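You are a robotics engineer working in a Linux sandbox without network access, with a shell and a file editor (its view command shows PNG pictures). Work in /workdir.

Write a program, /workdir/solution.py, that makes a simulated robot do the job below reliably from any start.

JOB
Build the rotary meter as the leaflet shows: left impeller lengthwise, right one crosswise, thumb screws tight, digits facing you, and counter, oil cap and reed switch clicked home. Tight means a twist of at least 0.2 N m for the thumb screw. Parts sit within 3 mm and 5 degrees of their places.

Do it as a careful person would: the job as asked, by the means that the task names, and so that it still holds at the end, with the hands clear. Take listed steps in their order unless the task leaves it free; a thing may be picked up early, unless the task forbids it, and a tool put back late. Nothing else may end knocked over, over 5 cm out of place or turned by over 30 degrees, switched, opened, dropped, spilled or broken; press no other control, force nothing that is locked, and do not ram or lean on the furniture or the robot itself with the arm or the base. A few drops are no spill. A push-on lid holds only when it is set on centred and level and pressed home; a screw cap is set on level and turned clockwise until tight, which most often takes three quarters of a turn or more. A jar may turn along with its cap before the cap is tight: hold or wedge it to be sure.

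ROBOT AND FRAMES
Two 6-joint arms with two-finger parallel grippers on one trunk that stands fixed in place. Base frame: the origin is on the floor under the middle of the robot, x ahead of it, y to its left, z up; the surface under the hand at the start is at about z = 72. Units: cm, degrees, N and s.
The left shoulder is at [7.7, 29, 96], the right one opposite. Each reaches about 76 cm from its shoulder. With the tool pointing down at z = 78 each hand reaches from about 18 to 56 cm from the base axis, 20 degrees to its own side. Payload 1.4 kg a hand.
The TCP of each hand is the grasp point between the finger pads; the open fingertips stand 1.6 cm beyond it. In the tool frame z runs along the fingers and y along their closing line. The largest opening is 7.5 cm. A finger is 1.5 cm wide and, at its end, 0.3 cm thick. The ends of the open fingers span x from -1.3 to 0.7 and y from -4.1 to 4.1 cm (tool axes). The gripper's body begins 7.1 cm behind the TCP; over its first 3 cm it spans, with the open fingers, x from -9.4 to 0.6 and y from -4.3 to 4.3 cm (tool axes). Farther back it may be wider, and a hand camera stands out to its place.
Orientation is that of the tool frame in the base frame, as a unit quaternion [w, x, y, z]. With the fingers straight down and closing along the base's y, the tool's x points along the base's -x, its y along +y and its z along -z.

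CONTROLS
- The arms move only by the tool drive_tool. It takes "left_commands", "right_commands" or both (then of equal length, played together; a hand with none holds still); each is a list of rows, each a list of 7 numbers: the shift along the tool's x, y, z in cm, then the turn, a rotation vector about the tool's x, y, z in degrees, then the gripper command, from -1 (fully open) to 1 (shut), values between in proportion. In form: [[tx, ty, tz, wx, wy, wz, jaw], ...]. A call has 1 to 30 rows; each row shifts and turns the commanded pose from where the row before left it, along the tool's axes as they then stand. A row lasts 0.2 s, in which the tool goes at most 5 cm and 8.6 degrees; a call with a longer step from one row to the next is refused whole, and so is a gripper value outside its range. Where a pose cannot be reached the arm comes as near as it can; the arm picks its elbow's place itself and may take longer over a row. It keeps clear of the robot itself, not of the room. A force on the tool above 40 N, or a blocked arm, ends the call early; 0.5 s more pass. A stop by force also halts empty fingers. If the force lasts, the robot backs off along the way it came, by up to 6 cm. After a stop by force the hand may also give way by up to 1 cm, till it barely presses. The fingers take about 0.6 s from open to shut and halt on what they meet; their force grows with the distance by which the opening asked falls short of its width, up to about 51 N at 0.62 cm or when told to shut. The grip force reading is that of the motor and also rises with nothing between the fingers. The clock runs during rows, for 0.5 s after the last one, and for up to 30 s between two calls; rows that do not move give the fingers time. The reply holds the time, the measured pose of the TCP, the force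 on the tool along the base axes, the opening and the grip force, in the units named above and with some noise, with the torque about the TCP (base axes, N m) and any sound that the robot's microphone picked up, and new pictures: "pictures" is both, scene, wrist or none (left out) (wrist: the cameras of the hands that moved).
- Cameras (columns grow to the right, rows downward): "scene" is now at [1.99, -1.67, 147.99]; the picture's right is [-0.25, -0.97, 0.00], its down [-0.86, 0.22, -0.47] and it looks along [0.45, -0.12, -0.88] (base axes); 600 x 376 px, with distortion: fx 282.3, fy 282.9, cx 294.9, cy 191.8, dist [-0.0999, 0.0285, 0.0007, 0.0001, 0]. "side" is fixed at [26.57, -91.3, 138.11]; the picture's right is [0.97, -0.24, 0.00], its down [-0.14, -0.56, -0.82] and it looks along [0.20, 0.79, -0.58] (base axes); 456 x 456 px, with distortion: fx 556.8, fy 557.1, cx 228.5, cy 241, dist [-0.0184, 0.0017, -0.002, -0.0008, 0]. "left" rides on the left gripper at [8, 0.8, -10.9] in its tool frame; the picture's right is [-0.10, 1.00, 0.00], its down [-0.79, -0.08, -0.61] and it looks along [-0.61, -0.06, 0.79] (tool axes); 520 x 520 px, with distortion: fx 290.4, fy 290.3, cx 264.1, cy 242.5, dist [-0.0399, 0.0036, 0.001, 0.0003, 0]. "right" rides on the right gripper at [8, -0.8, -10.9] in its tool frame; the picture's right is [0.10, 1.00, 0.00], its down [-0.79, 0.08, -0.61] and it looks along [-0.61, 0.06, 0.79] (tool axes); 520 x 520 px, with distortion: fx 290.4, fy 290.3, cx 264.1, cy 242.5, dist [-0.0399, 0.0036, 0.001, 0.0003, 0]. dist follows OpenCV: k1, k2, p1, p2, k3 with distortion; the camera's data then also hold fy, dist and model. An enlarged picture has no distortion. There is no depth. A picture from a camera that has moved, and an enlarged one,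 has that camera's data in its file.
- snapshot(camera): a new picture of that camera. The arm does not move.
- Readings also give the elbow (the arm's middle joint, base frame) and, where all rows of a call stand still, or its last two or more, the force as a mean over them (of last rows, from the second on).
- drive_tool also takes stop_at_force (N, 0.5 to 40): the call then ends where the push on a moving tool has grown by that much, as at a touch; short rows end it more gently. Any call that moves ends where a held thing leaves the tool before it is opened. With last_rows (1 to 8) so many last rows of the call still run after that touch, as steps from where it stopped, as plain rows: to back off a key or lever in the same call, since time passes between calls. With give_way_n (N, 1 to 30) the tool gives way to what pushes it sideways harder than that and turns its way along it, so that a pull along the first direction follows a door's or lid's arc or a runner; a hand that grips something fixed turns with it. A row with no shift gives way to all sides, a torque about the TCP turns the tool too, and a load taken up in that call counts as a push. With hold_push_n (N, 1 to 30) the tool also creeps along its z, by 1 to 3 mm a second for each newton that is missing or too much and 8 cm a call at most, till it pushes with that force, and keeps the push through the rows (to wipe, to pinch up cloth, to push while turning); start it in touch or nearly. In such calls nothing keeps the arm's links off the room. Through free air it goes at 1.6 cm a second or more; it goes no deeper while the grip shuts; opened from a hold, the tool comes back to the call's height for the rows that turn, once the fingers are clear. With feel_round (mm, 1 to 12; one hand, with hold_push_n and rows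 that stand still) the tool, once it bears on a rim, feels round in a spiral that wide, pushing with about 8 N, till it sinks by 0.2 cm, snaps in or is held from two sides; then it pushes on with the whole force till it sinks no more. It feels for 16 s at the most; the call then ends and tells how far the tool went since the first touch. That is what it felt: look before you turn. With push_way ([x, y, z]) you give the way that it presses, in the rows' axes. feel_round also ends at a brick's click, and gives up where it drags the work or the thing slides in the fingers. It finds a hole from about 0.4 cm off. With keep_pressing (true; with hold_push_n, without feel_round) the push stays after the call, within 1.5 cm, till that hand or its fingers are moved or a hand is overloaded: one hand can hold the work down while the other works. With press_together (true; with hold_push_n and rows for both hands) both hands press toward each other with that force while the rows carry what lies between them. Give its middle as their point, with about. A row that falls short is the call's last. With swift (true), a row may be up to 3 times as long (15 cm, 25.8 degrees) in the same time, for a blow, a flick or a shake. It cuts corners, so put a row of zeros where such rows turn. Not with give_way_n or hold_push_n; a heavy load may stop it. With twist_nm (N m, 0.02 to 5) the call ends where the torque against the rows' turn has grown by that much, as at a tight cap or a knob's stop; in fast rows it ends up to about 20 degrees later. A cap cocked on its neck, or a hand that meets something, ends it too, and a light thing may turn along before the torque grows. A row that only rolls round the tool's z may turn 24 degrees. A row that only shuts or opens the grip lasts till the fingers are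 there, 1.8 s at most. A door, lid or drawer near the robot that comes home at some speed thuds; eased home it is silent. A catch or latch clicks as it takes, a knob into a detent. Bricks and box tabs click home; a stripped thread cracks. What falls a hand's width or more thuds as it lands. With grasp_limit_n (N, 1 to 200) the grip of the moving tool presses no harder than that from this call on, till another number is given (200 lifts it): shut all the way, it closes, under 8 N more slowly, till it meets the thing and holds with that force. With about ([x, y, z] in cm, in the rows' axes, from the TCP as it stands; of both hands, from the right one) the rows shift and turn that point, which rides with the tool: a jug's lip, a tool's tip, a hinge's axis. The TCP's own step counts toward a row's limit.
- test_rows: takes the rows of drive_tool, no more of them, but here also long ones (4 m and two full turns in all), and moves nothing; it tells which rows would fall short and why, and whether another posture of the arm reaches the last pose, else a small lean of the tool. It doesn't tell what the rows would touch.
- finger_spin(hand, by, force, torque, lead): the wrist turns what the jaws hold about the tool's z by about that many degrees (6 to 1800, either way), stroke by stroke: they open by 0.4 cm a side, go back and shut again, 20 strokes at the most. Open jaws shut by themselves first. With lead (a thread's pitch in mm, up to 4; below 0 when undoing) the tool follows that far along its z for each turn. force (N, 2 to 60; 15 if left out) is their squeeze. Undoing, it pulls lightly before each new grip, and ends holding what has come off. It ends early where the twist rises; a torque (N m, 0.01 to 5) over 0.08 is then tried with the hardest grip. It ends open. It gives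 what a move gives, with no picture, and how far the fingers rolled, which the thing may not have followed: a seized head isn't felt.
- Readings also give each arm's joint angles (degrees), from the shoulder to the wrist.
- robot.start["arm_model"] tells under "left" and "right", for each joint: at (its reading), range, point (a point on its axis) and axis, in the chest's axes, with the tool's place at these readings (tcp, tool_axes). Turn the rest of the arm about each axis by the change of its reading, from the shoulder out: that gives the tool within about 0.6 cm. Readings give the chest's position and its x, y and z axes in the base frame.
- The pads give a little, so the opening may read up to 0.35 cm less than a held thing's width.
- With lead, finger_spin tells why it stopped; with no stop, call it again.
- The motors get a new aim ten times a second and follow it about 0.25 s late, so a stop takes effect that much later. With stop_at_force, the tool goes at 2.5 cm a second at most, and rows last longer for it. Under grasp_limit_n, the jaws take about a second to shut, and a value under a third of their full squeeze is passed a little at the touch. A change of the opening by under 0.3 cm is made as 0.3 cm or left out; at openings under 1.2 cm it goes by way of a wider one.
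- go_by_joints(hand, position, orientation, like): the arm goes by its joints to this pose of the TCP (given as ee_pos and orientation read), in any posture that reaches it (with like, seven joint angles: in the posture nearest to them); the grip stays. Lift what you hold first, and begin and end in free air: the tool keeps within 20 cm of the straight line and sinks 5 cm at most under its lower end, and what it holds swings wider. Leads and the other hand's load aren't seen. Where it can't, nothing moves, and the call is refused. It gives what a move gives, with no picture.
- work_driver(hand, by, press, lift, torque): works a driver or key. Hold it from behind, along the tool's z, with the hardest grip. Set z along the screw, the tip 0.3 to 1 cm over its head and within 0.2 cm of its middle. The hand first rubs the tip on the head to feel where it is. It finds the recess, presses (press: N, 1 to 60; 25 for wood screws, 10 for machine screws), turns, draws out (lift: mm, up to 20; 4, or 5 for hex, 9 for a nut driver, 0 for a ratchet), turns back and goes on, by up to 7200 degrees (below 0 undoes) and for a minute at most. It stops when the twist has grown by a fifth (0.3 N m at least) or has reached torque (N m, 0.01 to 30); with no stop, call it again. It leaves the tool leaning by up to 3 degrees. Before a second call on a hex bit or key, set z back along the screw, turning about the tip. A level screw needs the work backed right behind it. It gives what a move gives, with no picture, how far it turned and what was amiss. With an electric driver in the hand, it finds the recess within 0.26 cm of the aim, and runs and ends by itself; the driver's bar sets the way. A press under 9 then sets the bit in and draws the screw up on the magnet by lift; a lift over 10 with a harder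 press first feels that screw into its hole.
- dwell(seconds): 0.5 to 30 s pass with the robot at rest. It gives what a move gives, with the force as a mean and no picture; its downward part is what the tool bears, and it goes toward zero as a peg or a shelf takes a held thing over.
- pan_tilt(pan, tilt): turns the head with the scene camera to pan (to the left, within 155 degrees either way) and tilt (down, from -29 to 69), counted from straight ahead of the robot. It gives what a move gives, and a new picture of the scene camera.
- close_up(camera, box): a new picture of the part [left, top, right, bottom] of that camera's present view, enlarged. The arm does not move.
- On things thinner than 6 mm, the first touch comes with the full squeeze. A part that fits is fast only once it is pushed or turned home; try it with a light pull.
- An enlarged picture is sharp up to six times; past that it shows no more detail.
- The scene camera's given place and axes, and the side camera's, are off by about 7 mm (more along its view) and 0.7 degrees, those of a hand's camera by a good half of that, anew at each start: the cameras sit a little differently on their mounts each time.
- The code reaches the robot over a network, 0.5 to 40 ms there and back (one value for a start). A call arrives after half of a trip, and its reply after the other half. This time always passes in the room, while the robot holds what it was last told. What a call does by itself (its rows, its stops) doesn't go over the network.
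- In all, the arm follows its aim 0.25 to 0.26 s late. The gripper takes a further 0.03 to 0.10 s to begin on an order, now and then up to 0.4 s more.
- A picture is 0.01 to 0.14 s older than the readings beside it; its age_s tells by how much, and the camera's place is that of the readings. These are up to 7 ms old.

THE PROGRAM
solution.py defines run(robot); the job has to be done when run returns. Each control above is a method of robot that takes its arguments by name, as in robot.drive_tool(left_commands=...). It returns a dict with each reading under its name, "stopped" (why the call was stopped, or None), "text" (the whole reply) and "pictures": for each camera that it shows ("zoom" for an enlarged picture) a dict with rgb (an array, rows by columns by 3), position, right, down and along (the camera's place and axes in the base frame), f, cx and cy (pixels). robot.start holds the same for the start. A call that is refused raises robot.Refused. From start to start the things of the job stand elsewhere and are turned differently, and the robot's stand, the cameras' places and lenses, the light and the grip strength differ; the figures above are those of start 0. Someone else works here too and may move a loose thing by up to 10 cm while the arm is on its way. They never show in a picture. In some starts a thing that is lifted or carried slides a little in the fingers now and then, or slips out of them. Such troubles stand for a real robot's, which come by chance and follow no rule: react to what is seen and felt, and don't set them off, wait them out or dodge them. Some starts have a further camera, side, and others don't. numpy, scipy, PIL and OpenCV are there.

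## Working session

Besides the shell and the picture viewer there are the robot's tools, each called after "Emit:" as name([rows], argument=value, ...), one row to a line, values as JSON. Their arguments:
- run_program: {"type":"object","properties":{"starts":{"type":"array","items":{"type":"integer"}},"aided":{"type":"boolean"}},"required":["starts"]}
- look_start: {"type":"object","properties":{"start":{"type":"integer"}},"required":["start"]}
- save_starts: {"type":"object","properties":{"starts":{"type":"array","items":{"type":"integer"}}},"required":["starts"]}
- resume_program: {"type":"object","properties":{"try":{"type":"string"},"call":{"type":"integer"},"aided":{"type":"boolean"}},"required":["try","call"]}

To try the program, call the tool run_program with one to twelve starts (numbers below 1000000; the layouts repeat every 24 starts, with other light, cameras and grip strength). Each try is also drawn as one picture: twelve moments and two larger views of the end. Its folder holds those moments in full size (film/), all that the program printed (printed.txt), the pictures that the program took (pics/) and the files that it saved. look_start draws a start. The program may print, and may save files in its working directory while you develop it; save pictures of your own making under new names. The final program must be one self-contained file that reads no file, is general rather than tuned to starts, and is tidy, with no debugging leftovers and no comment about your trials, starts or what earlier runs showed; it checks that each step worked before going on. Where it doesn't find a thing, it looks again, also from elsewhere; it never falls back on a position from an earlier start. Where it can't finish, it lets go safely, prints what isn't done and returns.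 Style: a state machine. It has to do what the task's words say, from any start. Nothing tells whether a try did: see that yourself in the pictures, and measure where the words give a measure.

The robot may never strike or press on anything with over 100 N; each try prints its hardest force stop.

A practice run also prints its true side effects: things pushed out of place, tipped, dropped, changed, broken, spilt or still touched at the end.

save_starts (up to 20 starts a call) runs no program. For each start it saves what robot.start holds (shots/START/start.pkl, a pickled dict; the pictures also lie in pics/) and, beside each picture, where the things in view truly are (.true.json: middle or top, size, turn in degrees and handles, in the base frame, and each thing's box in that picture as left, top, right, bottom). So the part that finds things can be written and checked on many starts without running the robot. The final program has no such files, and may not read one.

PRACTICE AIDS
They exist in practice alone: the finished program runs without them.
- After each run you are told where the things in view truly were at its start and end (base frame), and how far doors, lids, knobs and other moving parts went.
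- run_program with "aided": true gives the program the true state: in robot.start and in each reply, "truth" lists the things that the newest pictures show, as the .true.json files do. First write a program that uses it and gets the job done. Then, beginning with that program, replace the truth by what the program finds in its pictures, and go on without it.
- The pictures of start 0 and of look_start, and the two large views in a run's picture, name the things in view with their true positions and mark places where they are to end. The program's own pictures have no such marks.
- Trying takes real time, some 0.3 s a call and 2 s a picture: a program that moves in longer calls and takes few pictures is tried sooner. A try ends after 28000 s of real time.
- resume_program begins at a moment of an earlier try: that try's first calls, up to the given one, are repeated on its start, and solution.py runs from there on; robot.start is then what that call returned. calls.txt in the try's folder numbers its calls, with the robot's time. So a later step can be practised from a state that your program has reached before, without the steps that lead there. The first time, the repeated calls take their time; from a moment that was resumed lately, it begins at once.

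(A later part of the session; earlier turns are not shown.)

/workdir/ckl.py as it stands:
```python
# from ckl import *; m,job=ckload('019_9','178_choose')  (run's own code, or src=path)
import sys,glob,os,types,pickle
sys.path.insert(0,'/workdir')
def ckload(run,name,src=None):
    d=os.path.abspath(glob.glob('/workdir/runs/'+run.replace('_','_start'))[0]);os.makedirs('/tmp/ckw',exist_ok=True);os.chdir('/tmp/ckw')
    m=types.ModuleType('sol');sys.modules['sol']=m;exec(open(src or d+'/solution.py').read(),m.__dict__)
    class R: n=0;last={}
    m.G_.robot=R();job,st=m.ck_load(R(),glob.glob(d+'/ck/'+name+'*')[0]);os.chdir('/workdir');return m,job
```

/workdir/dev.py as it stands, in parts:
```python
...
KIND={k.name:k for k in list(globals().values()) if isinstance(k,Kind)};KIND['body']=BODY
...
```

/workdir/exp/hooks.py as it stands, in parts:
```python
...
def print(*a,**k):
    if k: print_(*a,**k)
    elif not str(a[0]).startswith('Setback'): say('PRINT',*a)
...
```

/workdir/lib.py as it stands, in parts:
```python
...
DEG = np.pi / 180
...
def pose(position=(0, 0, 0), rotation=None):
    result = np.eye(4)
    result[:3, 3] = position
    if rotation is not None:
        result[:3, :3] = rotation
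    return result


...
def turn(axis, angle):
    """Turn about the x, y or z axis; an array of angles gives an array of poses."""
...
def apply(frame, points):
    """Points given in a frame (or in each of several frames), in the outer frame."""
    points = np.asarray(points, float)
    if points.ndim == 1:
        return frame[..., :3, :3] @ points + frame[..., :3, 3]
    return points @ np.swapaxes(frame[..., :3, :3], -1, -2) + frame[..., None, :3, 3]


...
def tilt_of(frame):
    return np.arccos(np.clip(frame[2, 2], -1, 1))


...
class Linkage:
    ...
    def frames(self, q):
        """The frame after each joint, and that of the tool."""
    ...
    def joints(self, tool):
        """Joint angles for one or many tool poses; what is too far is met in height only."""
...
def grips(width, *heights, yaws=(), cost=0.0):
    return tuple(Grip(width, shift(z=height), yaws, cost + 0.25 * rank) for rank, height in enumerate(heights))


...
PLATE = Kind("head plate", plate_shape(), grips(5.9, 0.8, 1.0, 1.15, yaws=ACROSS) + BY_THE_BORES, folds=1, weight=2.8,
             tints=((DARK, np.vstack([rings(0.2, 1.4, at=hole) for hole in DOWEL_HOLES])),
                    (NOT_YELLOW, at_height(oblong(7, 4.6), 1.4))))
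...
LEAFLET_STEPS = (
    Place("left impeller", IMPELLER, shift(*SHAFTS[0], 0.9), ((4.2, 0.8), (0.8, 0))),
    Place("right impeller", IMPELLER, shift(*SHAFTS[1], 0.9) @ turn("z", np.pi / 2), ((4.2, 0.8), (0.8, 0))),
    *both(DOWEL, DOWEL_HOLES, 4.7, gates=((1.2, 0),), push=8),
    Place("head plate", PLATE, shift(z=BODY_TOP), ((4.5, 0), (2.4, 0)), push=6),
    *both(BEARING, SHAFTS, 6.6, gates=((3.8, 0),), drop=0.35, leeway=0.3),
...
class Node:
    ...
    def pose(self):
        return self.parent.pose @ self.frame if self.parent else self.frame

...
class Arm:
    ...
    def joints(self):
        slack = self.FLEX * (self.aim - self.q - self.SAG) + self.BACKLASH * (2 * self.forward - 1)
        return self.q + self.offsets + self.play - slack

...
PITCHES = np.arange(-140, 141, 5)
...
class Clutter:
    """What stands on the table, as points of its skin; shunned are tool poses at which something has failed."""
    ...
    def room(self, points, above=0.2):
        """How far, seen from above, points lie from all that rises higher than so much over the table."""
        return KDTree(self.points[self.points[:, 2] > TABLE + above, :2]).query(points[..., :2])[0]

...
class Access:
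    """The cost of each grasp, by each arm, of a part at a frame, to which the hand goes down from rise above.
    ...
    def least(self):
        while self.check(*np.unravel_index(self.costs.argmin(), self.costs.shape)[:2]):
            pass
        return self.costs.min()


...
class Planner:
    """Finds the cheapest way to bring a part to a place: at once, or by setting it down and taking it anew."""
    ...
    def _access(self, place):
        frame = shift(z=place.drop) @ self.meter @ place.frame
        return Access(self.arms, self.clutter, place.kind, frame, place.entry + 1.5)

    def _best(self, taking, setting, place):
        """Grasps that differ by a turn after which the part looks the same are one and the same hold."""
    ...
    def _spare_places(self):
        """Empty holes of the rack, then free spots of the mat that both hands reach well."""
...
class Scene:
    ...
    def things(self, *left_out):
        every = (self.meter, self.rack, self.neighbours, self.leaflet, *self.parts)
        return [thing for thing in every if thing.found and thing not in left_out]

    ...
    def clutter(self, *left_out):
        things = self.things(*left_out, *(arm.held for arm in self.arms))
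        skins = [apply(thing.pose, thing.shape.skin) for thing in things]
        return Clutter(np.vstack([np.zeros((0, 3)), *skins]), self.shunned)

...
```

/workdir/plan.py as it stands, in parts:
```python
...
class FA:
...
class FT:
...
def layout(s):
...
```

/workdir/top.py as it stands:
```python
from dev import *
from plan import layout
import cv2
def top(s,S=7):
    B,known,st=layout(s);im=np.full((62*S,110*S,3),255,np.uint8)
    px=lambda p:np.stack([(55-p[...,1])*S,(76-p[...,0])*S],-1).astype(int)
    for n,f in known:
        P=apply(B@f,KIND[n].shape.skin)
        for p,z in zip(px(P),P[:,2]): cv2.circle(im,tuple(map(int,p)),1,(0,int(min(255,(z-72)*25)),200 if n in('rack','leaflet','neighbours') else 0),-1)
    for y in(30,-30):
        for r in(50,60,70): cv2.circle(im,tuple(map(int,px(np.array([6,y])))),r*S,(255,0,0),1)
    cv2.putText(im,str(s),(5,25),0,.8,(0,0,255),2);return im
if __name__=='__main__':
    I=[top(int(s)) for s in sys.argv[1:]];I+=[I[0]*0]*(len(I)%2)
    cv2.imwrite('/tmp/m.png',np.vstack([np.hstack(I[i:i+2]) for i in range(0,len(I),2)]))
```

```bash
cd /workdir && tail -5 /tmp/pb.txt | tr '|' '\n' | grep -E "NONE|[LR]([4-9]|[1-9][0-9]|inf)" | tr '\n' '|'; echo; cat > sk2.py <<'E'
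from plan import *
def case(s,name,pick):
    B,known,st=layout(s);arms=[FA(st,h) for h in('left','right')];T=[FT(KIND[n],B@f) for n,f in known]
    t=max([t for t in T if t.kind.name==name],key=pick)
    for pl in LEAFLET_STEPS:
        o=[o for o in T if o.kind is pl.kind and not o.built and o is not t]
        if pl.thread: continue
        if not o: break
        o[0].pose=B@pl.frame;o[0].built=True
    cl=Clutter(np.vstack([apply(o.pose,o.shape.skin) for o in T if o is not t]))
    print('==',s,name);c=apply(t.pose,t.shape.core.mean(0))
    for dx,dy in((0,0),(-4,0),(3,0),(0,5),(0,-5),(0,-10),(0,10)):
        row=[]
        for a in(-90,-60,-30,0,30,60,90):
            P=pose(c+(dx,dy,0))@turn('z',a*DEG)@pose(-c)@t.pose
            row.append('%5.1f%s'%(min(99,Access(arms,cl,t.kind,P,2.5).least()),'*' if cl.room(apply(P,t.shape.skin)).min()<.3 else ' '))
        print('%3d %3d'%(dx,dy),*row)
far=lambda t:t.pose[0,3]+5*tilt_of(t.pose)
case(1,'impeller',far);case(3,'impeller',far);case(10,'reed switch',far);case(14,'impeller',far)
PLATE.grips=PLATE.grips[:-1];case(8,'head plate',far);case(18,'head plate',far);case(4,'head plate',far)
E
./py sk2.py; ./py top.py 0 4 14 18 11 12
```

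```text
NONE magnet coupling|scr L10.4 p30/74|pla R6.1 p24/25 ->mat|imp L10.7 p13/15 ->mat|imp L5.8 p19/70|pla R5.6 p9/10 ->mat|cap R7.1 p29/29 ->mat|
== 1 impeller
  0   0  15.2*  15.8*  99.0*  13.7*   8.0*   5.4*   4.0*
 -4   0   5.5*   9.2*  15.0*  10.1*   4.9*   3.8*   9.5*
  3   0  99.0*  99.0*  99.0*  99.0*  12.0*   7.8*   5.9*
  0   5   7.3   99.0    1.9   12.9    6.0    2.7    3.3 
  0  -5   7.9*   8.3*  99.0*  99.0*  21.2*   7.2*   5.2*
  0 -10   6.0*  99.0*  99.0*  99.0*  99.0*   7.7*   5.1*
  0  10   5.7*  13.4*  36.1*  99.0*  16.2*  99.0*  99.0*
== 3 impeller
  0   0   4.2   33.8*  99.0    7.1   10.9    7.6    4.3 
 -4   0  11.6*   9.8*  99.0*  99.0*   8.4*  99.0*   4.6*
  3   0   8.4   10.5    9.3    5.8    8.2    6.0    3.6 
  0   5   4.7*   3.3*  19.4*  99.0*  19.2*  10.0*  99.0*
  0  -5  99.0*  99.0*  99.0*   9.6*   8.0*   8.4*  99.0*
  0 -10   4.0*  99.0*   4.7*   2.6*   3.3*   5.8*  16.0*
  0  10  99.0*  99.0*  99.0*  99.0*  99.0*  99.0*  99.0*
== 10 reed switch
  0   0   4.2    2.6    2.5    6.7   11.5    3.1    3.5 
 -4   0   2.4    1.8    3.1    5.0    7.2    3.0    2.1 
  3   0   6.3    5.0    4.9   14.1   26.9    4.3    5.5 
  0   5   4.4    2.5    2.0    2.8    7.0    5.2   27.3 
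  0  -5   4.2    4.6    5.3   99.0    5.8    2.4    4.3 
  0 -10   4.0    4.4   99.0   99.0    1.7    2.2    4.2 
  0  10   3.9    2.1    1.8    2.0    3.8    4.8   10.5 
== 14 impeller
  0   0   2.7*   0.9*   2.1*   2.1*   1.1    0.7*   2.0*
 -4   0   2.1*   0.8*   0.7*   1.0*   3.7*  99.0*  99.0*
  3   0  99.0*   1.8*  19.1*   4.3*   2.1*   1.1*   0.7*
  0   5   0.6*   3.2    1.2    1.1    0.8    0.5    0.7*
  0  -5   1.9*   1.0*  10.8*   2.5*   1.7    0.9*   2.2*
  0 -10   1.9*   1.2*   4.4*   1.0*   1.4    1.2    0.9 
  0  10   0.5    0.4    1.2    0.9    0.8    0.4    0.3 
== 8 head plate
  0   0   0.6    0.5    0.6    6.5   99.0    0.8    0.6 
 -4   0   0.4    0.4    0.4    0.7    1.7    0.4    0.4 
  3   0   1.2    0.8    1.0   99.0   99.0    1.9    1.2 
  0   5   0.5    0.5    0.6    1.2   99.0*   1.7*   0.5 
  0  -5   3.3    0.7   99.0*  99.0*  99.0*   0.9*   3.3 
  0 -10  99.0*  99.0*  99.0*  99.0*  99.0*  99.0*  99.0*
  0  10   0.8*   0.7*  99.0*  99.0*  99.0*   3.4*   0.8*
== 18 head plate
  0   0   0.8    1.9   99.0    3.4    1.0    0.8    0.8 
 -4   0   0.6    0.7    3.7    0.9    0.9    0.6    0.6 
  3   0   1.3   99.0   99.0   99.0    1.6    1.2    1.3 
  0   5   1.0    1.0    7.7    6.2*   1.0    0.8    1.0 
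  0  -5  99.0*  99.0*  99.0*   3.2*   1.4    1.7   99.0*
  0 -10  99.0*  99.0*  99.0*  99.0*  99.0*  99.0*  99.0*
  0  10   1.2*   1.3*   2.4*  99.0*  99.0*   2.3*   1.2*
== 4 head plate
  0   0   1.9    0.6    0.9    9.1   99.0   99.0    1.9 
 -4   0   0.6*   1.7*  99.0    5.0    3.7*   6.7*   0.6*
  3   0  99.0*   0.8*   2.4*  99.0   99.0   99.0*  99.0*
  0   5  99.0*   1.1*   2.0    3.2   99.0    8.5*  99.0*
  0  -5   0.8    0.6    1.1*  99.0*  99.0   99.0    0.8 
  0 -10   1.9*   0.7*   2.0*  99.0*  12.5   99.0*   1.9*
  0  10   2.7*  99.0*   4.4*  99.0   99.0   99.0    2.7*
```

View /tmp/m.png

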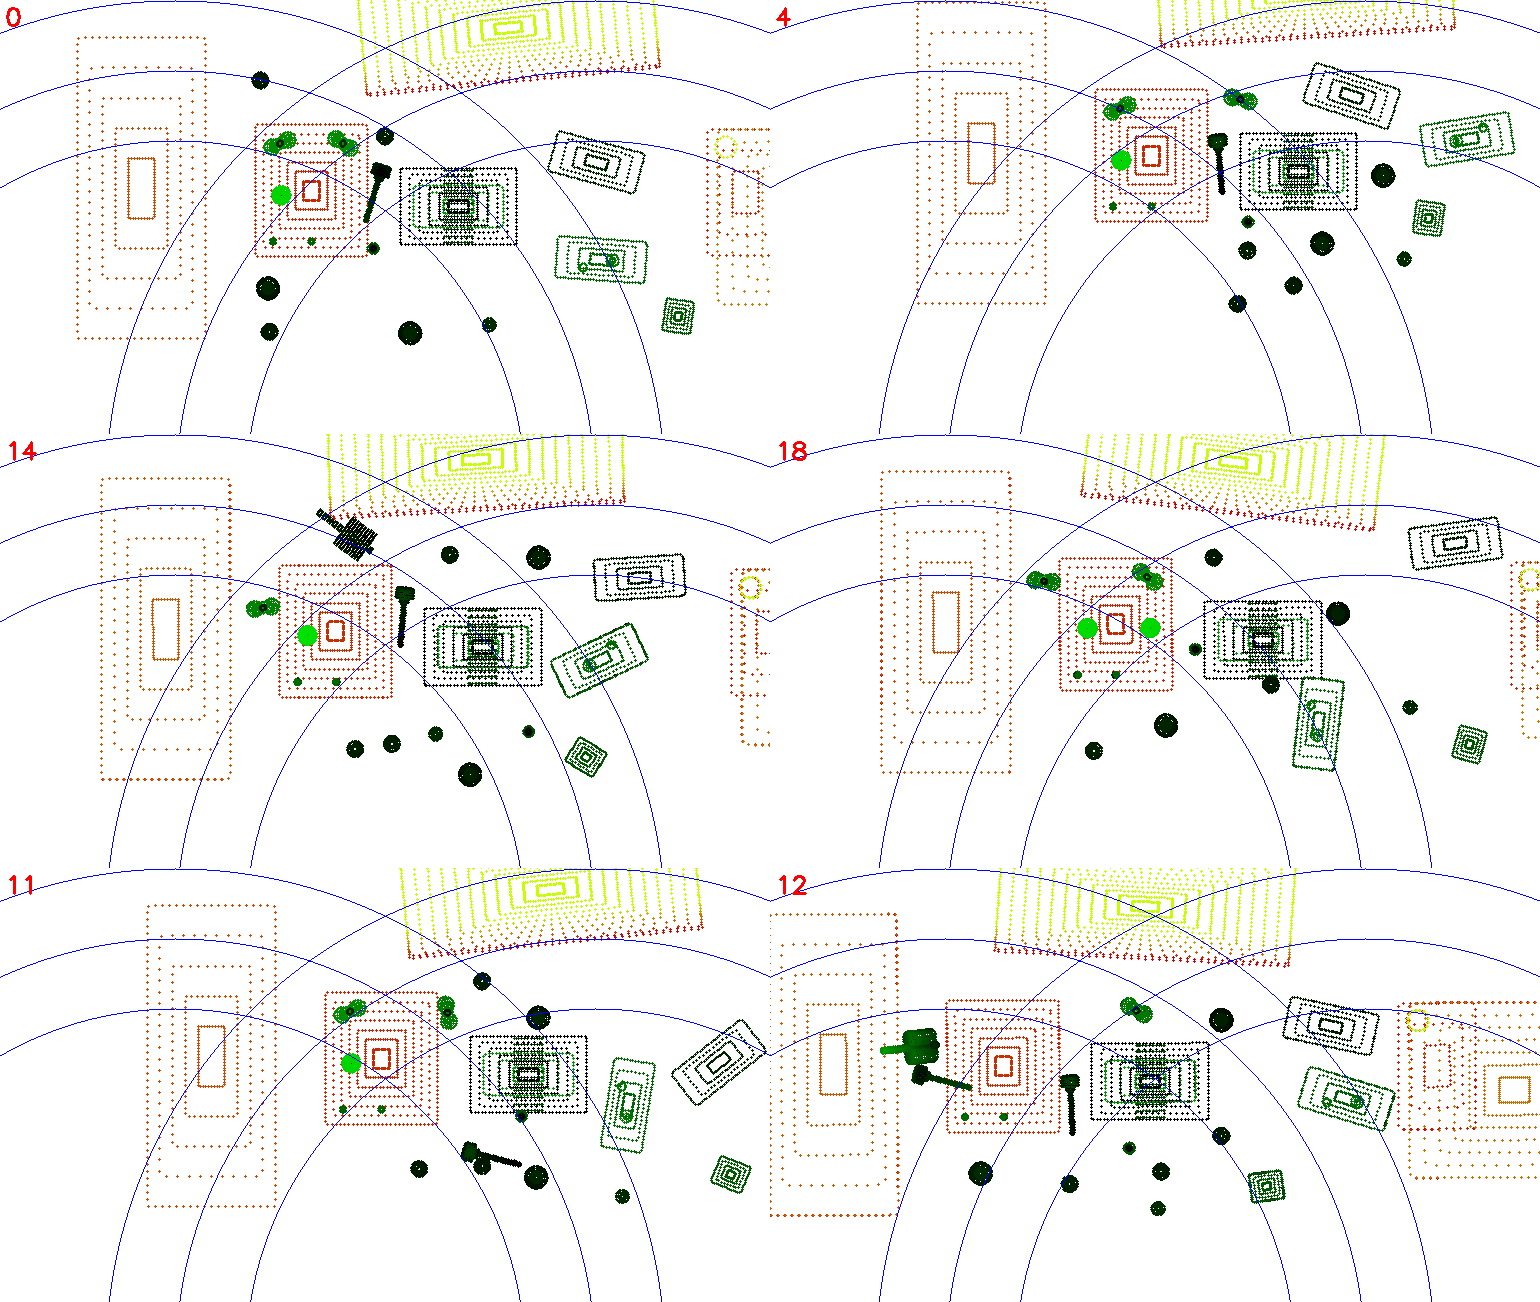

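```bash
cd /workdir && cat > sk3.py <<'E'
from ckl import *
import numpy as np
for run,n,name in(('023_25','122','impeller'),('023_27','72','impeller'),('023_34','618','reed switch'),('023_32','179','head plate')):
    m,job=ckload(run,n);s=job.scene;DEG=m.DEG
    t=[p for p in s.things() if p.kind.name==name and not p.built][0]
    print('==',run,t.pose[:3,3].round(1),t.pose[:3,2].round(2),'meter z',s.meter.pose[2,3].round(2),[(a.offsets/DEG).round(1) for a in s.arms])
    cl=s.clutter(t);print('shun',len(cl.shunned))
    def sh(tag):
        A=m.Access(s.arms,cl,t.kind,t.pose,2.5);c=A.least();i=np.unravel_index(A.costs.argmin(),A.costs.shape)
        tool=A.tools[i[1:]];g=A.grasps
        print(tag,'%.1f'%c,'LR'[i[0]],'w',g.widths[i[1]],m.apply(g.frames[i[1:]],m.PINCH).round(1),'rel',m.PITCHES[i[1]%len(m.PITCHES)],'pitch,lean',(-np.arcsin(tool[2,:2])/DEG).round(),(s.arms[i[0]].linkage.joints(tool)/DEG).round())
    sh('real')
    for a in s.arms: a.offsets*=0
    sh('no offs')
    cl=s.clutter(t,s.leaflet);sh('no leaflet')
E
./py sk3.py; grep -E "FOUND reed" runs/023_start34/out.txt; sed -n '/^CHOOSE #3[0-9] /,/^LIFT/p' runs/023_start25/out.txt | cut -c1-190 | head -50
```

```text
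== 023_25 [65.5  1.9 72.8] [0.94 0.33 0.  ] meter z 71.99 [array([ 1. ,  1.2, -1.2,  3. , -2.7,  5.1]), array([-1.3,  1. , -0.8,  3.5,  1.6,  3.3])]
shun 0
real inf L w 0.78 [0. 0. 7.] rel -140 pitch,lean [ -0. -90.] [-26. 103.  43. -57.   5.  90.]
no offs inf L w 0.78 [0. 0. 7.] rel -140 pitch,lean [ -0. -90.] [-26. 103.  43. -57.   5.  90.]
no leaflet inf L w 0.78 [0. 0. 7.] rel -140 pitch,lean [ -0. -90.] [-26. 103.  43. -57.   5.  90.]
== 023_27 [64.1 -4.7 73. ] [-0.   -1.   -0.01] meter z 72.05 [array([-0.5, -1.2,  2.3, -2.3,  0.6,  0.9]), array([ 0.5, -1.4,  1.8, -2.1, -0.6, -1.7])]
shun 0
real inf L w 0.78 [0. 0. 7.] rel -140 pitch,lean [ -1. -89.] [-21. 111.  24. 132. -71. -92.]
no offs inf L w 0.78 [0. 0. 7.] rel -140 pitch,lean [ -1. -89.] [-21. 111.  24. 132. -71. -92.]
no leaflet inf L w 0.78 [0. 0. 7.] rel -140 pitch,lean [ -1. -89.] [-21. 111.  24. 132. -71. -92.]
== 023_34 [58.2 -1.2 72.7] [0.97 0.25 0.  ] meter z 71.95 [array([ 0.2,  0.4, -0.1,  2.2,  0.2,  5.3]), array([ 0.6, -0.1,  0.4,  0. , -1.1,  3.8])]
shun 0
real 6.5 L w 1.46 [0.  0.  2.8] rel 120 pitch,lean [28. 20.] [-28.  72.  52.  21.   7. -46.]
no offs 6.5 L w 1.46 [0.  0.  2.8] rel 120 pitch,lean [28. 20.] [-28.  72.  52.  21.   7. -46.]
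no leaflet 6.5 L w 1.46 [0.  0.  2.8] rel 120 pitch,lean [28. 20.] [-28.  72.  52.  21.   7. -46.]
== 023_32 [ 61.5 -39.9  71.8] [-0.01 -0.01  1.  ] meter z 71.94 [array([ 0.6,  3.9, -6.7,  6.1,  2.4,  1.2]), array([-0.6, -0.2,  0.4, -2.1,  2.6, -1.9])]
shun 1
real 3.6 R w 1.1 [0.  0.  1.6] rel 25 pitch,lean [25. -1.] [ -9.  67.  56.  34. -10.  23.]
no offs 3.6 R w 1.1 [0.  0.  1.6] rel 25 pitch,lean [25. -1.] [ -9.  67.  56.  34. -10.  23.]
no leaflet 3.6 R w 1.1 [0.  0.  1.6] rel 25 pitch,lean [25. -1.] [ -9.  67.  56.  34. -10.  23.]
FOUND reed switch 5.6 TRUE [-9.2 14.1 0.7] foot -0.3 yaw -167 tilt 90 belief [-9.2 14.01 0.7 ] yaw -166 tilt 90
FOUND reed switch 4.3 TRUE [-9.2 14.1 0.7] foot -0.3 yaw -167 tilt 90 belief [-9.08 13.92 0.59] yaw -167 tilt 90
FOUND reed switch 5.5 TRUE [-9.2 14.1 0.7] foot -0.3 yaw -167 tilt 90 belief [-9.19 14.05 0.7 ] yaw -166 tilt 90
FOUND reed switch 4.5 TRUE [-9.2 14.1 0.7] foot -0.3 yaw -167 tilt 90 belief [-9.03 13.93 0.61] yaw -167 tilt 90
CHOOSE #34 t78
	#37 l body m0.00 n0 s0.0 [-0. -0. -0. -0. -0. 0.] REJ
FOUND impeller 8.7 TRUE [-24. 18.8 1.1] foot 0.0 yaw -160 tilt 90 belief [-24.41 18.97 0.97] yaw -160 tilt 90
	#40 r body m0.86 n120 s2.0 [-0.17 -0.34 -0.18 -0.23 0.31 -0.21] 
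FOUND impeller 7.9 TRUE [-5.5 11.9 1.1] foot 0.0 yaw 106 tilt 90 belief [-5.61 11.83 1.09] yaw 106 tilt 90
PLAN impeller -> left impeller right c7.2 w0.78 pinch [0. 0. 7.6] rel65 [-1. 77. 50. 30. 33. 73.] [7. 32. 138. -53. 20. -10.]
	cpu 12
APPROACH #40 t106
	#43 r impeller m0.69 n280 s1.7 [-0.1 0.19 -0.26 0.52 3.46 1.22] 
GRASP #43 t120
	square x1 [-0.28 -0.33 -0.09]
	#46 r impeller m0.73 n278 s3.4 [-0.03 -0.07 -0.18 -1.02 -0.3 -0.47] 
	trim 2.0 x0 [0.11 0. ] [0.11 0. -0.04 -0.97 -1.19 -0.56] h2.50
	#49 r impeller m0.72 n286 s2.1 [-0.01 -0.09 -0. -0.13 -2.19 1.78] WIDE(0.70) 
	trim 0.0 x1 [0.25 0.05] [-0.02 0.04 0.01 -0.91 -0.68 -0.14] h0.83
	#51 r impeller m0.69 n288 s1.3 [-0.01 -0.06 -0.02 0.09 -0.77 3.37] WIDE(0.30) 
	trim 0.0 x1 [0.33 0.13] [-0.04 0.01 0.02 -0.81 2.28 0.72] h1.13
	#53 r impeller m0.76 n295 s1.3 [-0.07 -0.08 -0.07 -0.43 -0.12 3.52] WIDE(0.31) 
	trim 0.0 x1 [0.3 0.14] [-0.03 0.1 0.01 -1.33 5.81 1.53] h1.52
SETBACK #57 t141 the fingers do not get down to the impeller
RECOVER #57 t141
CHOOSE #59 t145
PLAN impeller -> mat right c9.0 w0.78 pinch [0. 0. 8.2] rel-90 [15. 70. 55. 35. 3. -100.] [48. 32. 130. -2. -6. -73.]
APPROACH #59 t145
	#63 r impeller m0.77 n255 s0.8 [-0.13 0.14 0.06 0.38 0.59 2.68] WIDE(0.76) 
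GRASP #63 t158
	#65 r impeller m0.72 n131 s1.7 [0.07 -0.12 0.02 -0.06 -0.23 -0.3 ] 
	trim 2.0 x0 [0.1 0.06] [0.1 0.06 -0.04 0.09 0.72 -0.27] h2.16
	#67 r impeller m0.73 n136 s1.3 [-0.1 -0.16 0.03 -0.74 -0.43 2.35] WIDE(0.41) 
	trim 0.0 x1 [0.01 -0.07] [0.03 0.03 -0.01 0.12 0.84 0.19] h0.27
	#69 r impeller m0.74 n162 s0.9 [0. -0.03 0.05 0.14 -0.09 -0.15] 
	trim 0.0 x0 [0.01 0. ] [0.01 0. -0. 0.24 0.76 0.09] h0.25
LIFT #73 t171
```

```bash
cd /workdir && cat > sk3.py <<'E'
from ckl import *
import numpy as np
m,job=ckload('023_34','618');s=job.scene;DEG=m.DEG
t=[p for p in s.things() if p.kind.name=='reed switch'][0]
P=m.Planner(s.arms,s.clutter(t),s.meter.pose,t);pl=job.steps[0]
se=P._access(pl);print(se.least(),P._best(P.taking,se,pl).cost)
for sp in list(P._spare_places())[:14]:
    r=P._access(sp);print(sp.name,sp.frame[:3,3].round(1),r.least(),P._best(P.taking,r,sp).cost,P._best(r,se,pl).cost)
print([(p.kind.name,p.frame[:3,3].round(1)) for p in s.things()])
E
./py sk3.py
```

```text
0.37100613311331526 inf
rack [-15.5  -5.    0.4] 0.2758193658906331 inf 0.70319227118262
mat [-10.  -12.1   0.7] 0.5686826622601504 inf 7.787028638568474
mat [-11.  -12.3   0.7] 0.3610207217901163 8.730007176537713 3.584675771179398
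mat [-11.7 -13.    0.7] 0.33572109797017 8.007429769906574 3.58926172628268
mat [-11.9 -14.    0.7] 0.3337475718048142 7.9891159907153195 3.8219983513055644
mat [-11.7 -15.    0.7] 0.33381653283643925 8.029505700096575 4.905949357845675
mat [-11.  -15.7   0.7] 0.6183300529536978 8.547241085274845 inf
mat [-10.  -15.9   0.7] 0.7997053972771672 9.350199051653714 6.470183030450513
mat [ -9.  -15.7   0.7] 0.33775932864985 8.44880048216189 3.5316715769196714
mat [ -8.3 -15.    0.7] 0.32297486740957315 inf 3.754081228883125
mat [ -8.1 -14.    0.7] 0.3244262165472751 inf 3.5898319981285542
mat [ -8.3 -13.    0.7] 0.3247068168345582 inf 3.5532453353184374
mat [ -9.  -12.3   0.7] 0.44218918221740955 inf 3.6493073465423165
mat [-18.  -12.1   0.7] 0.380791814788625 inf 5.954806065327354
[('meter body', array([ 46.1, -10. ,  72. ])), ('rack', array([0., 0., 0.])), ('neighbours', array([0., 0., 0.])), ('leaflet', array([21.9, 21.3, -0. ])), ('impeller', array([ 1.6, -0. ,  1.1])), ('impeller', array([-1.6,  0. ,  1. ])), ('dowel pin', array([4.6, 1.8, 4.8])), ('dowel pin', array([-4.6,  1.8,  4.7])), ('head plate', array([-0.1, -0. ,  5.9])), ('ball bearing', array([-1.6, -0. ,  6.6])), ('ball bearing', array([1.6, 0. , 6.6])), ('timing gear', array([-1.6, -0. ,  7.7])), ('timing gear', array([1.6, 0. , 7.7])), ('magnet coupling', array([-1.6,  0. ,  9.1])), ('gear cover', array([-0.1,  0.1,  7.1])), ('thumb screw', array([-5.3, -0.4,  5.4])), ('thumb screw', array([ 5.3, -0.4,  5.4])), ('counter', array([-1.7,  0. , 11.2])), ('oil cap', array([ 2.4,  1.3, 11.2])), ('reed switch', array([-8.7, 12.1,  0.7]))]
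```

```bash
cd /workdir && cat src/e_picture.py
```

```text
# ---------------------------------------------------------------------------
# Pictures, and fitting the edges of a shape to them
# ---------------------------------------------------------------------------

def stated_camera(data):
    axes = np.array([data["right"], data["down"], data["along"]]).T
    return pose(data["position"], Rotation.from_matrix(axes).as_matrix())


def stitched(tiles):
    """One large picture out of enlarged parts of the same view."""
    f = tiles[0]["f"]
    boxes = np.array([(np.array([[0, 0], np.subtract(tile["rgb"].shape[1::-1], 1)])
                       - [tile["cx"], tile["cy"]]) * f / tile["f"] for tile in tiles])
    origin = boxes[:, 0].min(0)
    size = (boxes[:, 1].max(0) - origin).astype(int)
    rgb = np.zeros((size[1], size[0], 3), np.uint8)
    for tile, box in zip(tiles, boxes):
        warp = np.c_[np.eye(2) * f / tile["f"], box[0] - origin]
        cv2.warpAffine(np.ascontiguousarray(tile["rgb"]), warp, tuple(size), rgb,
                       borderMode=cv2.BORDER_TRANSPARENT)
    return dict(tiles[0], rgb=rgb, cx=-origin[0], cy=-origin[1])


class Picture:
    """An enlarged, and so undistorted, picture. Points are given in the camera's frame."""

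    DIRECTIONS, FARTHEST_SHIFT = 12, 260

    def __init__(self, data):
        self.rgb = np.asarray(data["rgb"], np.float32)
        self.f = data["f"]
        self.centre = np.array([data["cx"], data["cy"]])
        self.size = np.array(self.rgb.shape[1::-1])
        self.stated = stated_camera(data)
        self.tone = np.log(self.rgb + 30)
        self.brightness = np.percentile(self.tone[::8, ::8], 60)
        self._smooth, self._maps = {}, {}

    def project(self, points):
        return self.centre + self.f * points[..., :2] / np.maximum(points[..., 2:], 0.1)

    def rays(self, pixels):
        return unit(np.concatenate([(pixels - self.centre) / self.f, np.ones_like(pixels[..., :1])], -1))

    def holds(self, pixels, border=2):
        return ((pixels >= border) & (pixels <= self.size - 1 - border)).all(-1)

    def outline(self, frame, points, directions):
        """Pixels of edge points of a shape at a frame, and the edges' normals in the picture."""
        pixels = self.project(apply(frame, points))
        tangent = unit(self.project(apply(frame, points + 0.01 * directions)) - pixels)
        return pixels, tangent[..., ::-1] * [1, -1]

    def smooth(self, grain):
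        if grain not in self._smooth:
            self._smooth[grain] = cv2.GaussianBlur(self.tone, (0, 0), 0.7 * grain)
        return self._smooth[grain]

    @staticmethod
    def _contrast(change):
        """The size of a change of tone, in which a change of colour counts extra."""
        light = change.mean(-1)
        return np.sqrt(light ** 2 + 3 * ((change - light[..., None]) ** 2).mean(-1))

    def edge_maps(self, grain):
        """For each direction of the normal, how much every grain-th pixel looks like such an edge (0 to 100)."""
        if grain not in self._maps:
            tone = self.smooth(grain)[::grain, ::grain]
            across, down = (cv2.Sobel(tone, cv2.CV_32F, *order, scale=1 / 8) for order in ((1, 0), (0, 1)))
            xx, yy, both = (self._contrast(change) ** 2 for change in (across, down, across + down))
            angles = np.arange(self.DIRECTIONS, dtype=np.float32) * np.float32(np.pi / self.DIRECTIONS)
            squares = [abs(c * c * xx + s * s * yy + c * s * (both - xx - yy))
                       for c, s in zip(np.cos(angles), np.sin(angles))]
            peak = functools.reduce(np.maximum, squares) + 1e-12
            ridge = 100 * np.sqrt(peak) / (np.sqrt(cv2.dilate(peak, np.ones((3, 3), np.uint8))) + 0.025)
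            self._maps[grain] = np.array([((square / peak) ** 3 * ridge).astype(np.uint8) for square in squares])
        return self._maps[grain]

    def direction_bins(self, normals):
        angles = np.arctan2(normals[..., 1], normals[..., 0])
        return np.round(angles * self.DIRECTIONS / np.pi).astype(int) % self.DIRECTIONS

    def shares(self, normals):
        """Weights for the points of an outline, by which its long straight parts don't outvote the rest."""
        bins = self.direction_bins(normals)
        counts = np.bincount(bins, minlength=self.DIRECTIONS)
        weights = (np.roll(counts, 1) + counts + np.roll(counts, -1))[bins] ** -0.5
        return weights / weights.sum()

    def best_shifts(self, pixels, normals, reach, grain, count):
        """The shifts of an outline, within reach pixels, that put it best onto edges, and their scores."""
        span = int(min(reach, self.FARTHEST_SHIFT) / grain) + 1
        maps = self.edge_maps(grain)
        places = np.round(np.clip(pixels, -self.size / 2, 1.5 * self.size) / grain).astype(int)
        low, high = places.min(0) - span, places.max(0) + span + 1
        window = np.full((self.DIRECTIONS, *(high - low)[::-1]), 15, np.uint8)
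        (left, top), (right, bottom) = np.clip([low, high], 0, maps.shape[:0:-1])
        if left < right and top < bottom:
            window[:, top - low[1]:bottom - low[1], left - low[0]:right - low[0]] = maps[:, top:bottom, left:right]
        total = np.zeros((2 * span + 1, 2 * span + 1), np.float32)
        for (u, v), k, share in zip(places - span - low, self.direction_bins(normals), np.float32(self.shares(normals))):
            total += share * window[k, v:v + 2 * span + 1, u:u + 2 * span + 1]
        rows, columns = np.nonzero((total == cv2.dilate(total, np.ones((5, 5), np.uint8)))
                                   & (total >= 0.7 * total.max()))
        order = np.argsort(-total[rows, columns])[:count]
        return (np.c_[columns, rows][order] - span) * float(grain), total[rows, columns][order]

    def has_colour(self, colour, tones):
        """Whether tones have a colour; darkness counts from the picture's usual brightness."""
        weights, least = colour
        return (tones - self.brightness) @ weights > least

    def tinted_share(self, kind, frame, screens):
        """The least share, over a part's tints, of visible points at which the picture has their colour."""
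        least = 1.0
        for colour, points in kind.tints:
            facing = seen = apply(frame, points[~kind.shape.hides(inverse(frame)[:3, 3], points, -0.04)])
            for shape, place in screens:
                seen = seen[~shape.hides(inverse(place)[:3, 3], apply(inverse(place), seen), 0)]
            pixels = self.project(seen)
            columns, rows = pixels[self.holds(pixels)].round().astype(int).T
            least = min(least, self.has_colour(colour, self.tone[rows, columns]).sum()
                        / max(len(rows), 0.7 * len(facing), 1))
        return least

    def nearest_edges(self, pixels, normals, spread):
        """Along each normal, the way in pixels to the likeliest edge, and how clear it is (0 to 1)."""
        grain = 1 if spread < 4 else 2 if spread < 10 else 4
        steps = np.arange(-int(2.5 * spread / grain) - 3, int(2.5 * spread / grain) + 4) * grain
        tone = 0
        for aside in (-1.5, 0, 1.5):
            base = pixels + aside * grain * normals[:, ::-1] * [1, -1]
            grid = (base[:, None] + steps[:, None] * normals[:, None]).astype(np.float32)
            tone = tone + cv2.remap(self.smooth(grain), grid, None, cv2.INTER_LINEAR,
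                                    borderMode=cv2.BORDER_REPLICATE) / 3
        slope = self._contrast(tone[:, 2:] - tone[:, :-2]) / 2
        before, middle, after = slope[:, :-2], slope[:, 1:-1], slope[:, 2:]
        places = steps[2:-2] + grain * np.clip(
            0.5 * (after - before) / np.maximum(2 * middle - before - after, 1e-6), -0.5, 0.5)
        clear = np.where((middle >= before) & (middle > after), middle ** 2 / (middle ** 2 + 0.015 ** 2), 0)
        best = (clear * middle ** 0.3 * np.exp(-0.5 * (places / spread) ** 2)).argmax(1)
        rows = np.arange(len(pixels))
        return places[rows, best], clear[rows, best]

    def sensitivity(self, frame, points, normals):
        """Pixels along each normal per nudge of the shape in its own frame."""
        seen = apply(frame, points)
        pull = np.c_[normals, -(normals * seen[:, :2]).sum(1) / seen[:, 2]] * self.f / seen[:, 2:]
        pull = pull @ frame[:3, :3]
        return np.c_[pull, np.cross(points, pull)]


def screens_before(shape, frame, others):
    """Those (shape, frame) pairs that lie near the line of sight to a shape at a frame."""
    sight = unit(apply(frame, shape.middle))
    return [(other, place) for other, place in others
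            if length(np.cross(apply(place, other.middle), sight)) < shape.radius + other.radius]


class Fit:
    """The pose of a shape in a camera's frame, from an expected pose and its covariance.

    screens lists the (shape, frame) pairs that may hide it. match is the share of its visible
    edges that the picture bears out, and information what the picture tells about the pose.
    """

    FEWEST_POINTS = 14

    def __init__(self, picture, shape, expected, covariance, screens=(), spins=(0,)):
        self.picture, self.shape, self.expected, self.screens = picture, shape, expected, screens
        self.stiffness = np.linalg.inv(covariance + 1e-8 * np.eye(6))
        self.frame, self.match, self.count, self.information = expected, 0.0, 0, np.zeros((6, 6))
        self.merit = -np.inf
        self.scale = picture.f / max(length(apply(expected, shape.corners.mean(0))), 1)
        for spin in spins:
            for frame, spread in self._first_guesses(expected @ turn("z", spin), covariance):
                self._refine(frame, spread)

    @property
    def surprise(self):
        """How many standard deviations the pose lies from the expected one."""
        return self._surprise(self.frame)

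    def _surprise(self, frame):
        step = step_of(inverse(self.expected) @ frame)
        return np.sqrt(step @ self.stiffness @ step)

    def _edges(self, frame):
        points, directions = self.shape.visible_edges(inverse(frame)[:3, 3])
        seen = apply(frame, points)
        shown = self.picture.holds(self.picture.project(seen))
        seen -= 0.2 * unit(seen)
        for shape, place in self.screens:
            local = inverse(place)
            shown[shown] = ~shape.hides(local[:3, 3], apply(local, seen[shown]), 0.04)
        return points[shown], directions[shown]

    def _first_guesses(self, frame, covariance):
        """Poses to refine, found by sliding outlines over the picture, with their doubt in pixels.

        Where the pose is very doubtful, outlines are drawn for a grid of poses: along the two ways that slide
        the outline, and the two that bend it most.
        """
        picture = self.picture
        points, directions = self._edges(frame)
        if len(points) < self.FEWEST_POINTS:
            return []
        self.count = max(self.count, len(points))
        pixels, normals = picture.outline(frame, points, directions)
        slide = np.array([picture.sensitivity(frame, points, np.tile(axis, (len(points), 1))).mean(0)
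                          for axis in np.eye(2)])
        root = np.linalg.cholesky(covariance + 1e-9 * np.eye(6))
        _, slides, axes = np.linalg.svd(slide @ root)
        sliding, others = np.split(axes @ root.T, [2])
        rows = picture.sensitivity(frame, points, normals) / np.sqrt(len(points))
        _, bends, axes = np.linalg.svd(rows @ others.T, full_matrices=False)
        ways = np.vstack([sliding, axes[:2] @ others])
        strides = np.maximum(np.r_[80 / slides, 4.5 / bends[:2]], (1.7, 1.7, 1, 1))
        reach = min(3.5, 0.6 * strides[0]) * slides[0] + 3
        bending = min(length(bends), 0.8 * strides[2] * bends[0])
        grain = int(np.clip(min(0.7 * bending, np.ptp(pixels, axis=0).max() / 30), 1 + (reach > 80), 8))
        grid = [mix for mix in np.array(list(itertools.product(range(-3, 4), repeat=4))) * strides
                if mix @ mix < 3.8 ** 2]
        every = 1 + 2 * (len(grid) * len(points) > 20000)
        guesses = []
        for mix in grid:
            trial = frame @ nudge(mix @ ways)
            outline = picture.outline(trial, points[::every], directions[::every])
            guesses += [(score, trial, move) for move, score in zip(*picture.best_shifts(*outline, reach, grain, 4))]
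        gain = sliding.T @ np.linalg.inv(slide @ sliding.T)
        return [(trial @ nudge(gain @ move), np.clip(bending, 1.5 * grain, 3 * grain))
                for _, trial, move in sorted(guesses, key=lambda guess: -guess[0])[:4 + 2 * (len(grid) > 1)]]

    def _refine(self, frame, spread):
        picture = self.picture
        finest = max(0.8, 0.012 * self.scale)
        for k, blur in enumerate(np.r_[np.geomspace(max(spread, finest), finest, 8), finest, finest]):
            if k % 3 == 0:
                points, directions = self._edges(frame)
                if len(points) < self.FEWEST_POINTS:
                    return
            pixels, normals = picture.outline(frame, points, directions)
            misses, clear = picture.nearest_edges(pixels, normals, 1.3 * blur)
            rows = picture.sensitivity(frame, points, normals)
            strayed = step_of(inverse(self.expected) @ frame)
            step = np.zeros(6)
            for _ in range(3):
                weights = clear / (1 + ((misses - rows @ step) / blur) ** 2) ** 2 / blur ** 2
                information = rows.T @ (weights[:, None] * rows)
                step = np.linalg.solve(information + self.stiffness,
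                                       rows.T @ (weights * misses) - self.stiffness @ strayed)
            frame = frame @ nudge(step)
        support = clear * np.exp(-0.5 * ((misses - rows @ step) / finest) ** 2)
        match = support @ picture.shares(normals) * min(1, len(points) / (0.7 * self.count))
        merit = match - 0.004 * self._surprise(frame) ** 2
        if merit > self.merit:
            self.frame, self.match, self.merit = frame, match, merit
            self.information = information * min(1, 100 / len(points))


Find = collections.namedtuple("Find", "score frame rest")


def best_first(finds):
    return sorted(finds, key=lambda find: -find.score)


@dataclass
class Patch:
    """A level patch on which a part may rest in some ways, turned by some degrees or else by any."""

    middle: tuple
    reach: tuple
    rests: tuple = (STANDING,)
    yaws: range = None

    @property
    def corners(self):
        return self.middle + np.array(list(itertools.product((-1, 0, 1), (-1, 0, 1), (0, 1)))) * (*self.reach, 5)

    def holds(self, point, border=0.0):
        return (abs(np.subtract(point, self.middle)[:2]) <= np.add(self.reach, border)).all()

    def cells(self, size):
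        counts = np.ceil(2 * np.array(self.reach) / size)
        xs, ys = ((np.arange(count) + 0.5 - count / 2) * size for count in counts)
        return [np.add(self.middle, (x, y, 0)) for x in xs for y in ys]


class Search:
    """Looks for a kind of part all over a patch. view is the patch's frame in that of the camera."""

    CELL_ANGLE, ROUGH_GUESSES, FINE_GUESSES, FITS, LEAST_MATCH = 0.13, 2000, 150, 14, 0.42

    def __init__(self, picture, view, kind, screens=()):
        self.picture, self.view, self.kind, self.shape, self.screens = picture, view, kind, kind.shape, screens
        self.eye = inverse(view)[:3, 3]

    def finds(self, patch, allowed=bool):
        """All that looks like the part and is allowed, the best first."""
        rough = filter(allowed, best_first(self._guesses(patch))[:self.ROUGH_GUESSES])
        rough = (guess for rank, guess in enumerate(rough) if rank < 25 or self._tinted(self.view @ guess.frame) > 0.45)
        tried, found = [], []
        for _, frame, rest in best_first(map(self._sharpened, itertools.islice(rough, self.FINE_GUESSES))):
            if len(tried) < self.FITS and not any(self._alike(frame, other) for other in tried):
                tried.append(frame)
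                fit = Fit(self.picture, self.shape, self.view @ frame, rest.covariance(0.3, 4),
                          self._screens_of(self.view @ frame), self.kind.spins)
                if fit.match > self.LEAST_MATCH and self._shows_enough(fit) and self._tinted(fit.frame) > 0.6:
                    found.append(Find((fit.merit - 0.3) * np.sqrt(fit.count), inverse(self.view) @ fit.frame, rest))
        return best_first(found)

    def _alike(self, frame, other):
        gap = gap_between(frame @ pose(self.shape.middle), other @ pose(self.shape.middle))
        return length(gap[:3]) < 0.3 and length(gap[3:]) < 5 * DEG

    def _shows_enough(self, fit):
        return fit.count > 0.35 * len(self.shape.visible_edges(inverse(fit.frame)[:3, 3])[0])

    def _tinted(self, frame):
        return self.picture.tinted_share(self.kind, frame, self._screens_of(frame))

    def _screens_of(self, frame):
        return screens_before(self.shape, frame, self.screens)

    def _scale(self, point):
        """Pixels per cm at a point."""
        return self.picture.f / max(apply(self.view, point)[2], 1)

    def _grain(self, point, fineness):
        return int(np.clip(self._scale(point) * self.shape.radius / fineness, 1, 12))

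    def _guesses(self, patch):
        kind = self.kind
        size = self.CELL_ANGLE * length(self.eye - patch.middle)
        reach = min(0.65 * size, 1.3 * max(patch.reach))
        for cell, rest in itertools.product(patch.cells(size), patch.rests):
            if self._worth_a_look(cell + kind.shape.middle, reach + kind.shape.radius):
                folds = 1 if rest.lying else kind.folds
                yaws = np.array(patch.yaws or range(0, 360 // folds, 10)) * DEG if folds else kind.spins
                for frame in turn("z", yaws) @ rest.frame:
                    frame[:3, 3] += cell - apply(frame, kind.shape.middle) * [1, 1, 0]
                    yield from (guess for guess in self._slid(frame, rest, reach, self._grain(cell, 16))
                                if patch.holds(apply(guess.frame, kind.shape.middle)))

    def _sharpened(self, guess):
        middle = apply(guess.frame, self.shape.middle)
        yaws = np.array((-3.3, 0, 3.3)) * DEG if guess.rest.lying or self.kind.folds else self.kind.spins
        finer = [found for frame in pose(middle) @ turn("z", yaws) @ pose(-middle) @ guess.frame
                 for found in self._slid(frame, guess.rest, 0.12 * self.shape.radius, self._grain(middle, 34))]
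        score, frame, rest = best_first(finer)[0]
        return Find(score * min(self._tinted(self.view @ frame), 0.9), frame, rest)

    def _worth_a_look(self, point, reach):
        pixel, reach = self.picture.project(apply(self.view, point)), reach * self._scale(point)
        (left, top), (right, bottom) = np.clip([pixel - reach, pixel + reach], 0, self.picture.size).astype(int)
        tones = self.picture.smooth(2)[top:bottom:2, left:right:2]
        return tones.size and all(self.picture.has_colour(colour, tones).any() for colour, _ in self.kind.tints)

    def _slid(self, frame, rest, reach, grain):
        """The best places, within reach, to which a frame slides on its level."""
        points, directions = self.shape.visible_edges(apply(inverse(frame), self.eye))
        every = 1 + 2 * (len(points) // 160)
        pixels, normals = self.picture.outline(self.view @ frame, points[::every], directions[::every])
        middle = apply(frame, points.mean(0))
        shifts, scores = self.picture.best_shifts(pixels, normals, reach * self._scale(middle), grain, 3)
        rays = self.picture.rays(self.picture.project(apply(self.view, middle)) + shifts) @ self.view[:3, :3]
        places = self.eye + rays * (middle[2] - self.eye[2]) / np.minimum(rays[:, 2:], -1e-3)
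        return [Find(score, pose(place - middle) @ frame, rest) for score, place in zip(scores, places)]
```

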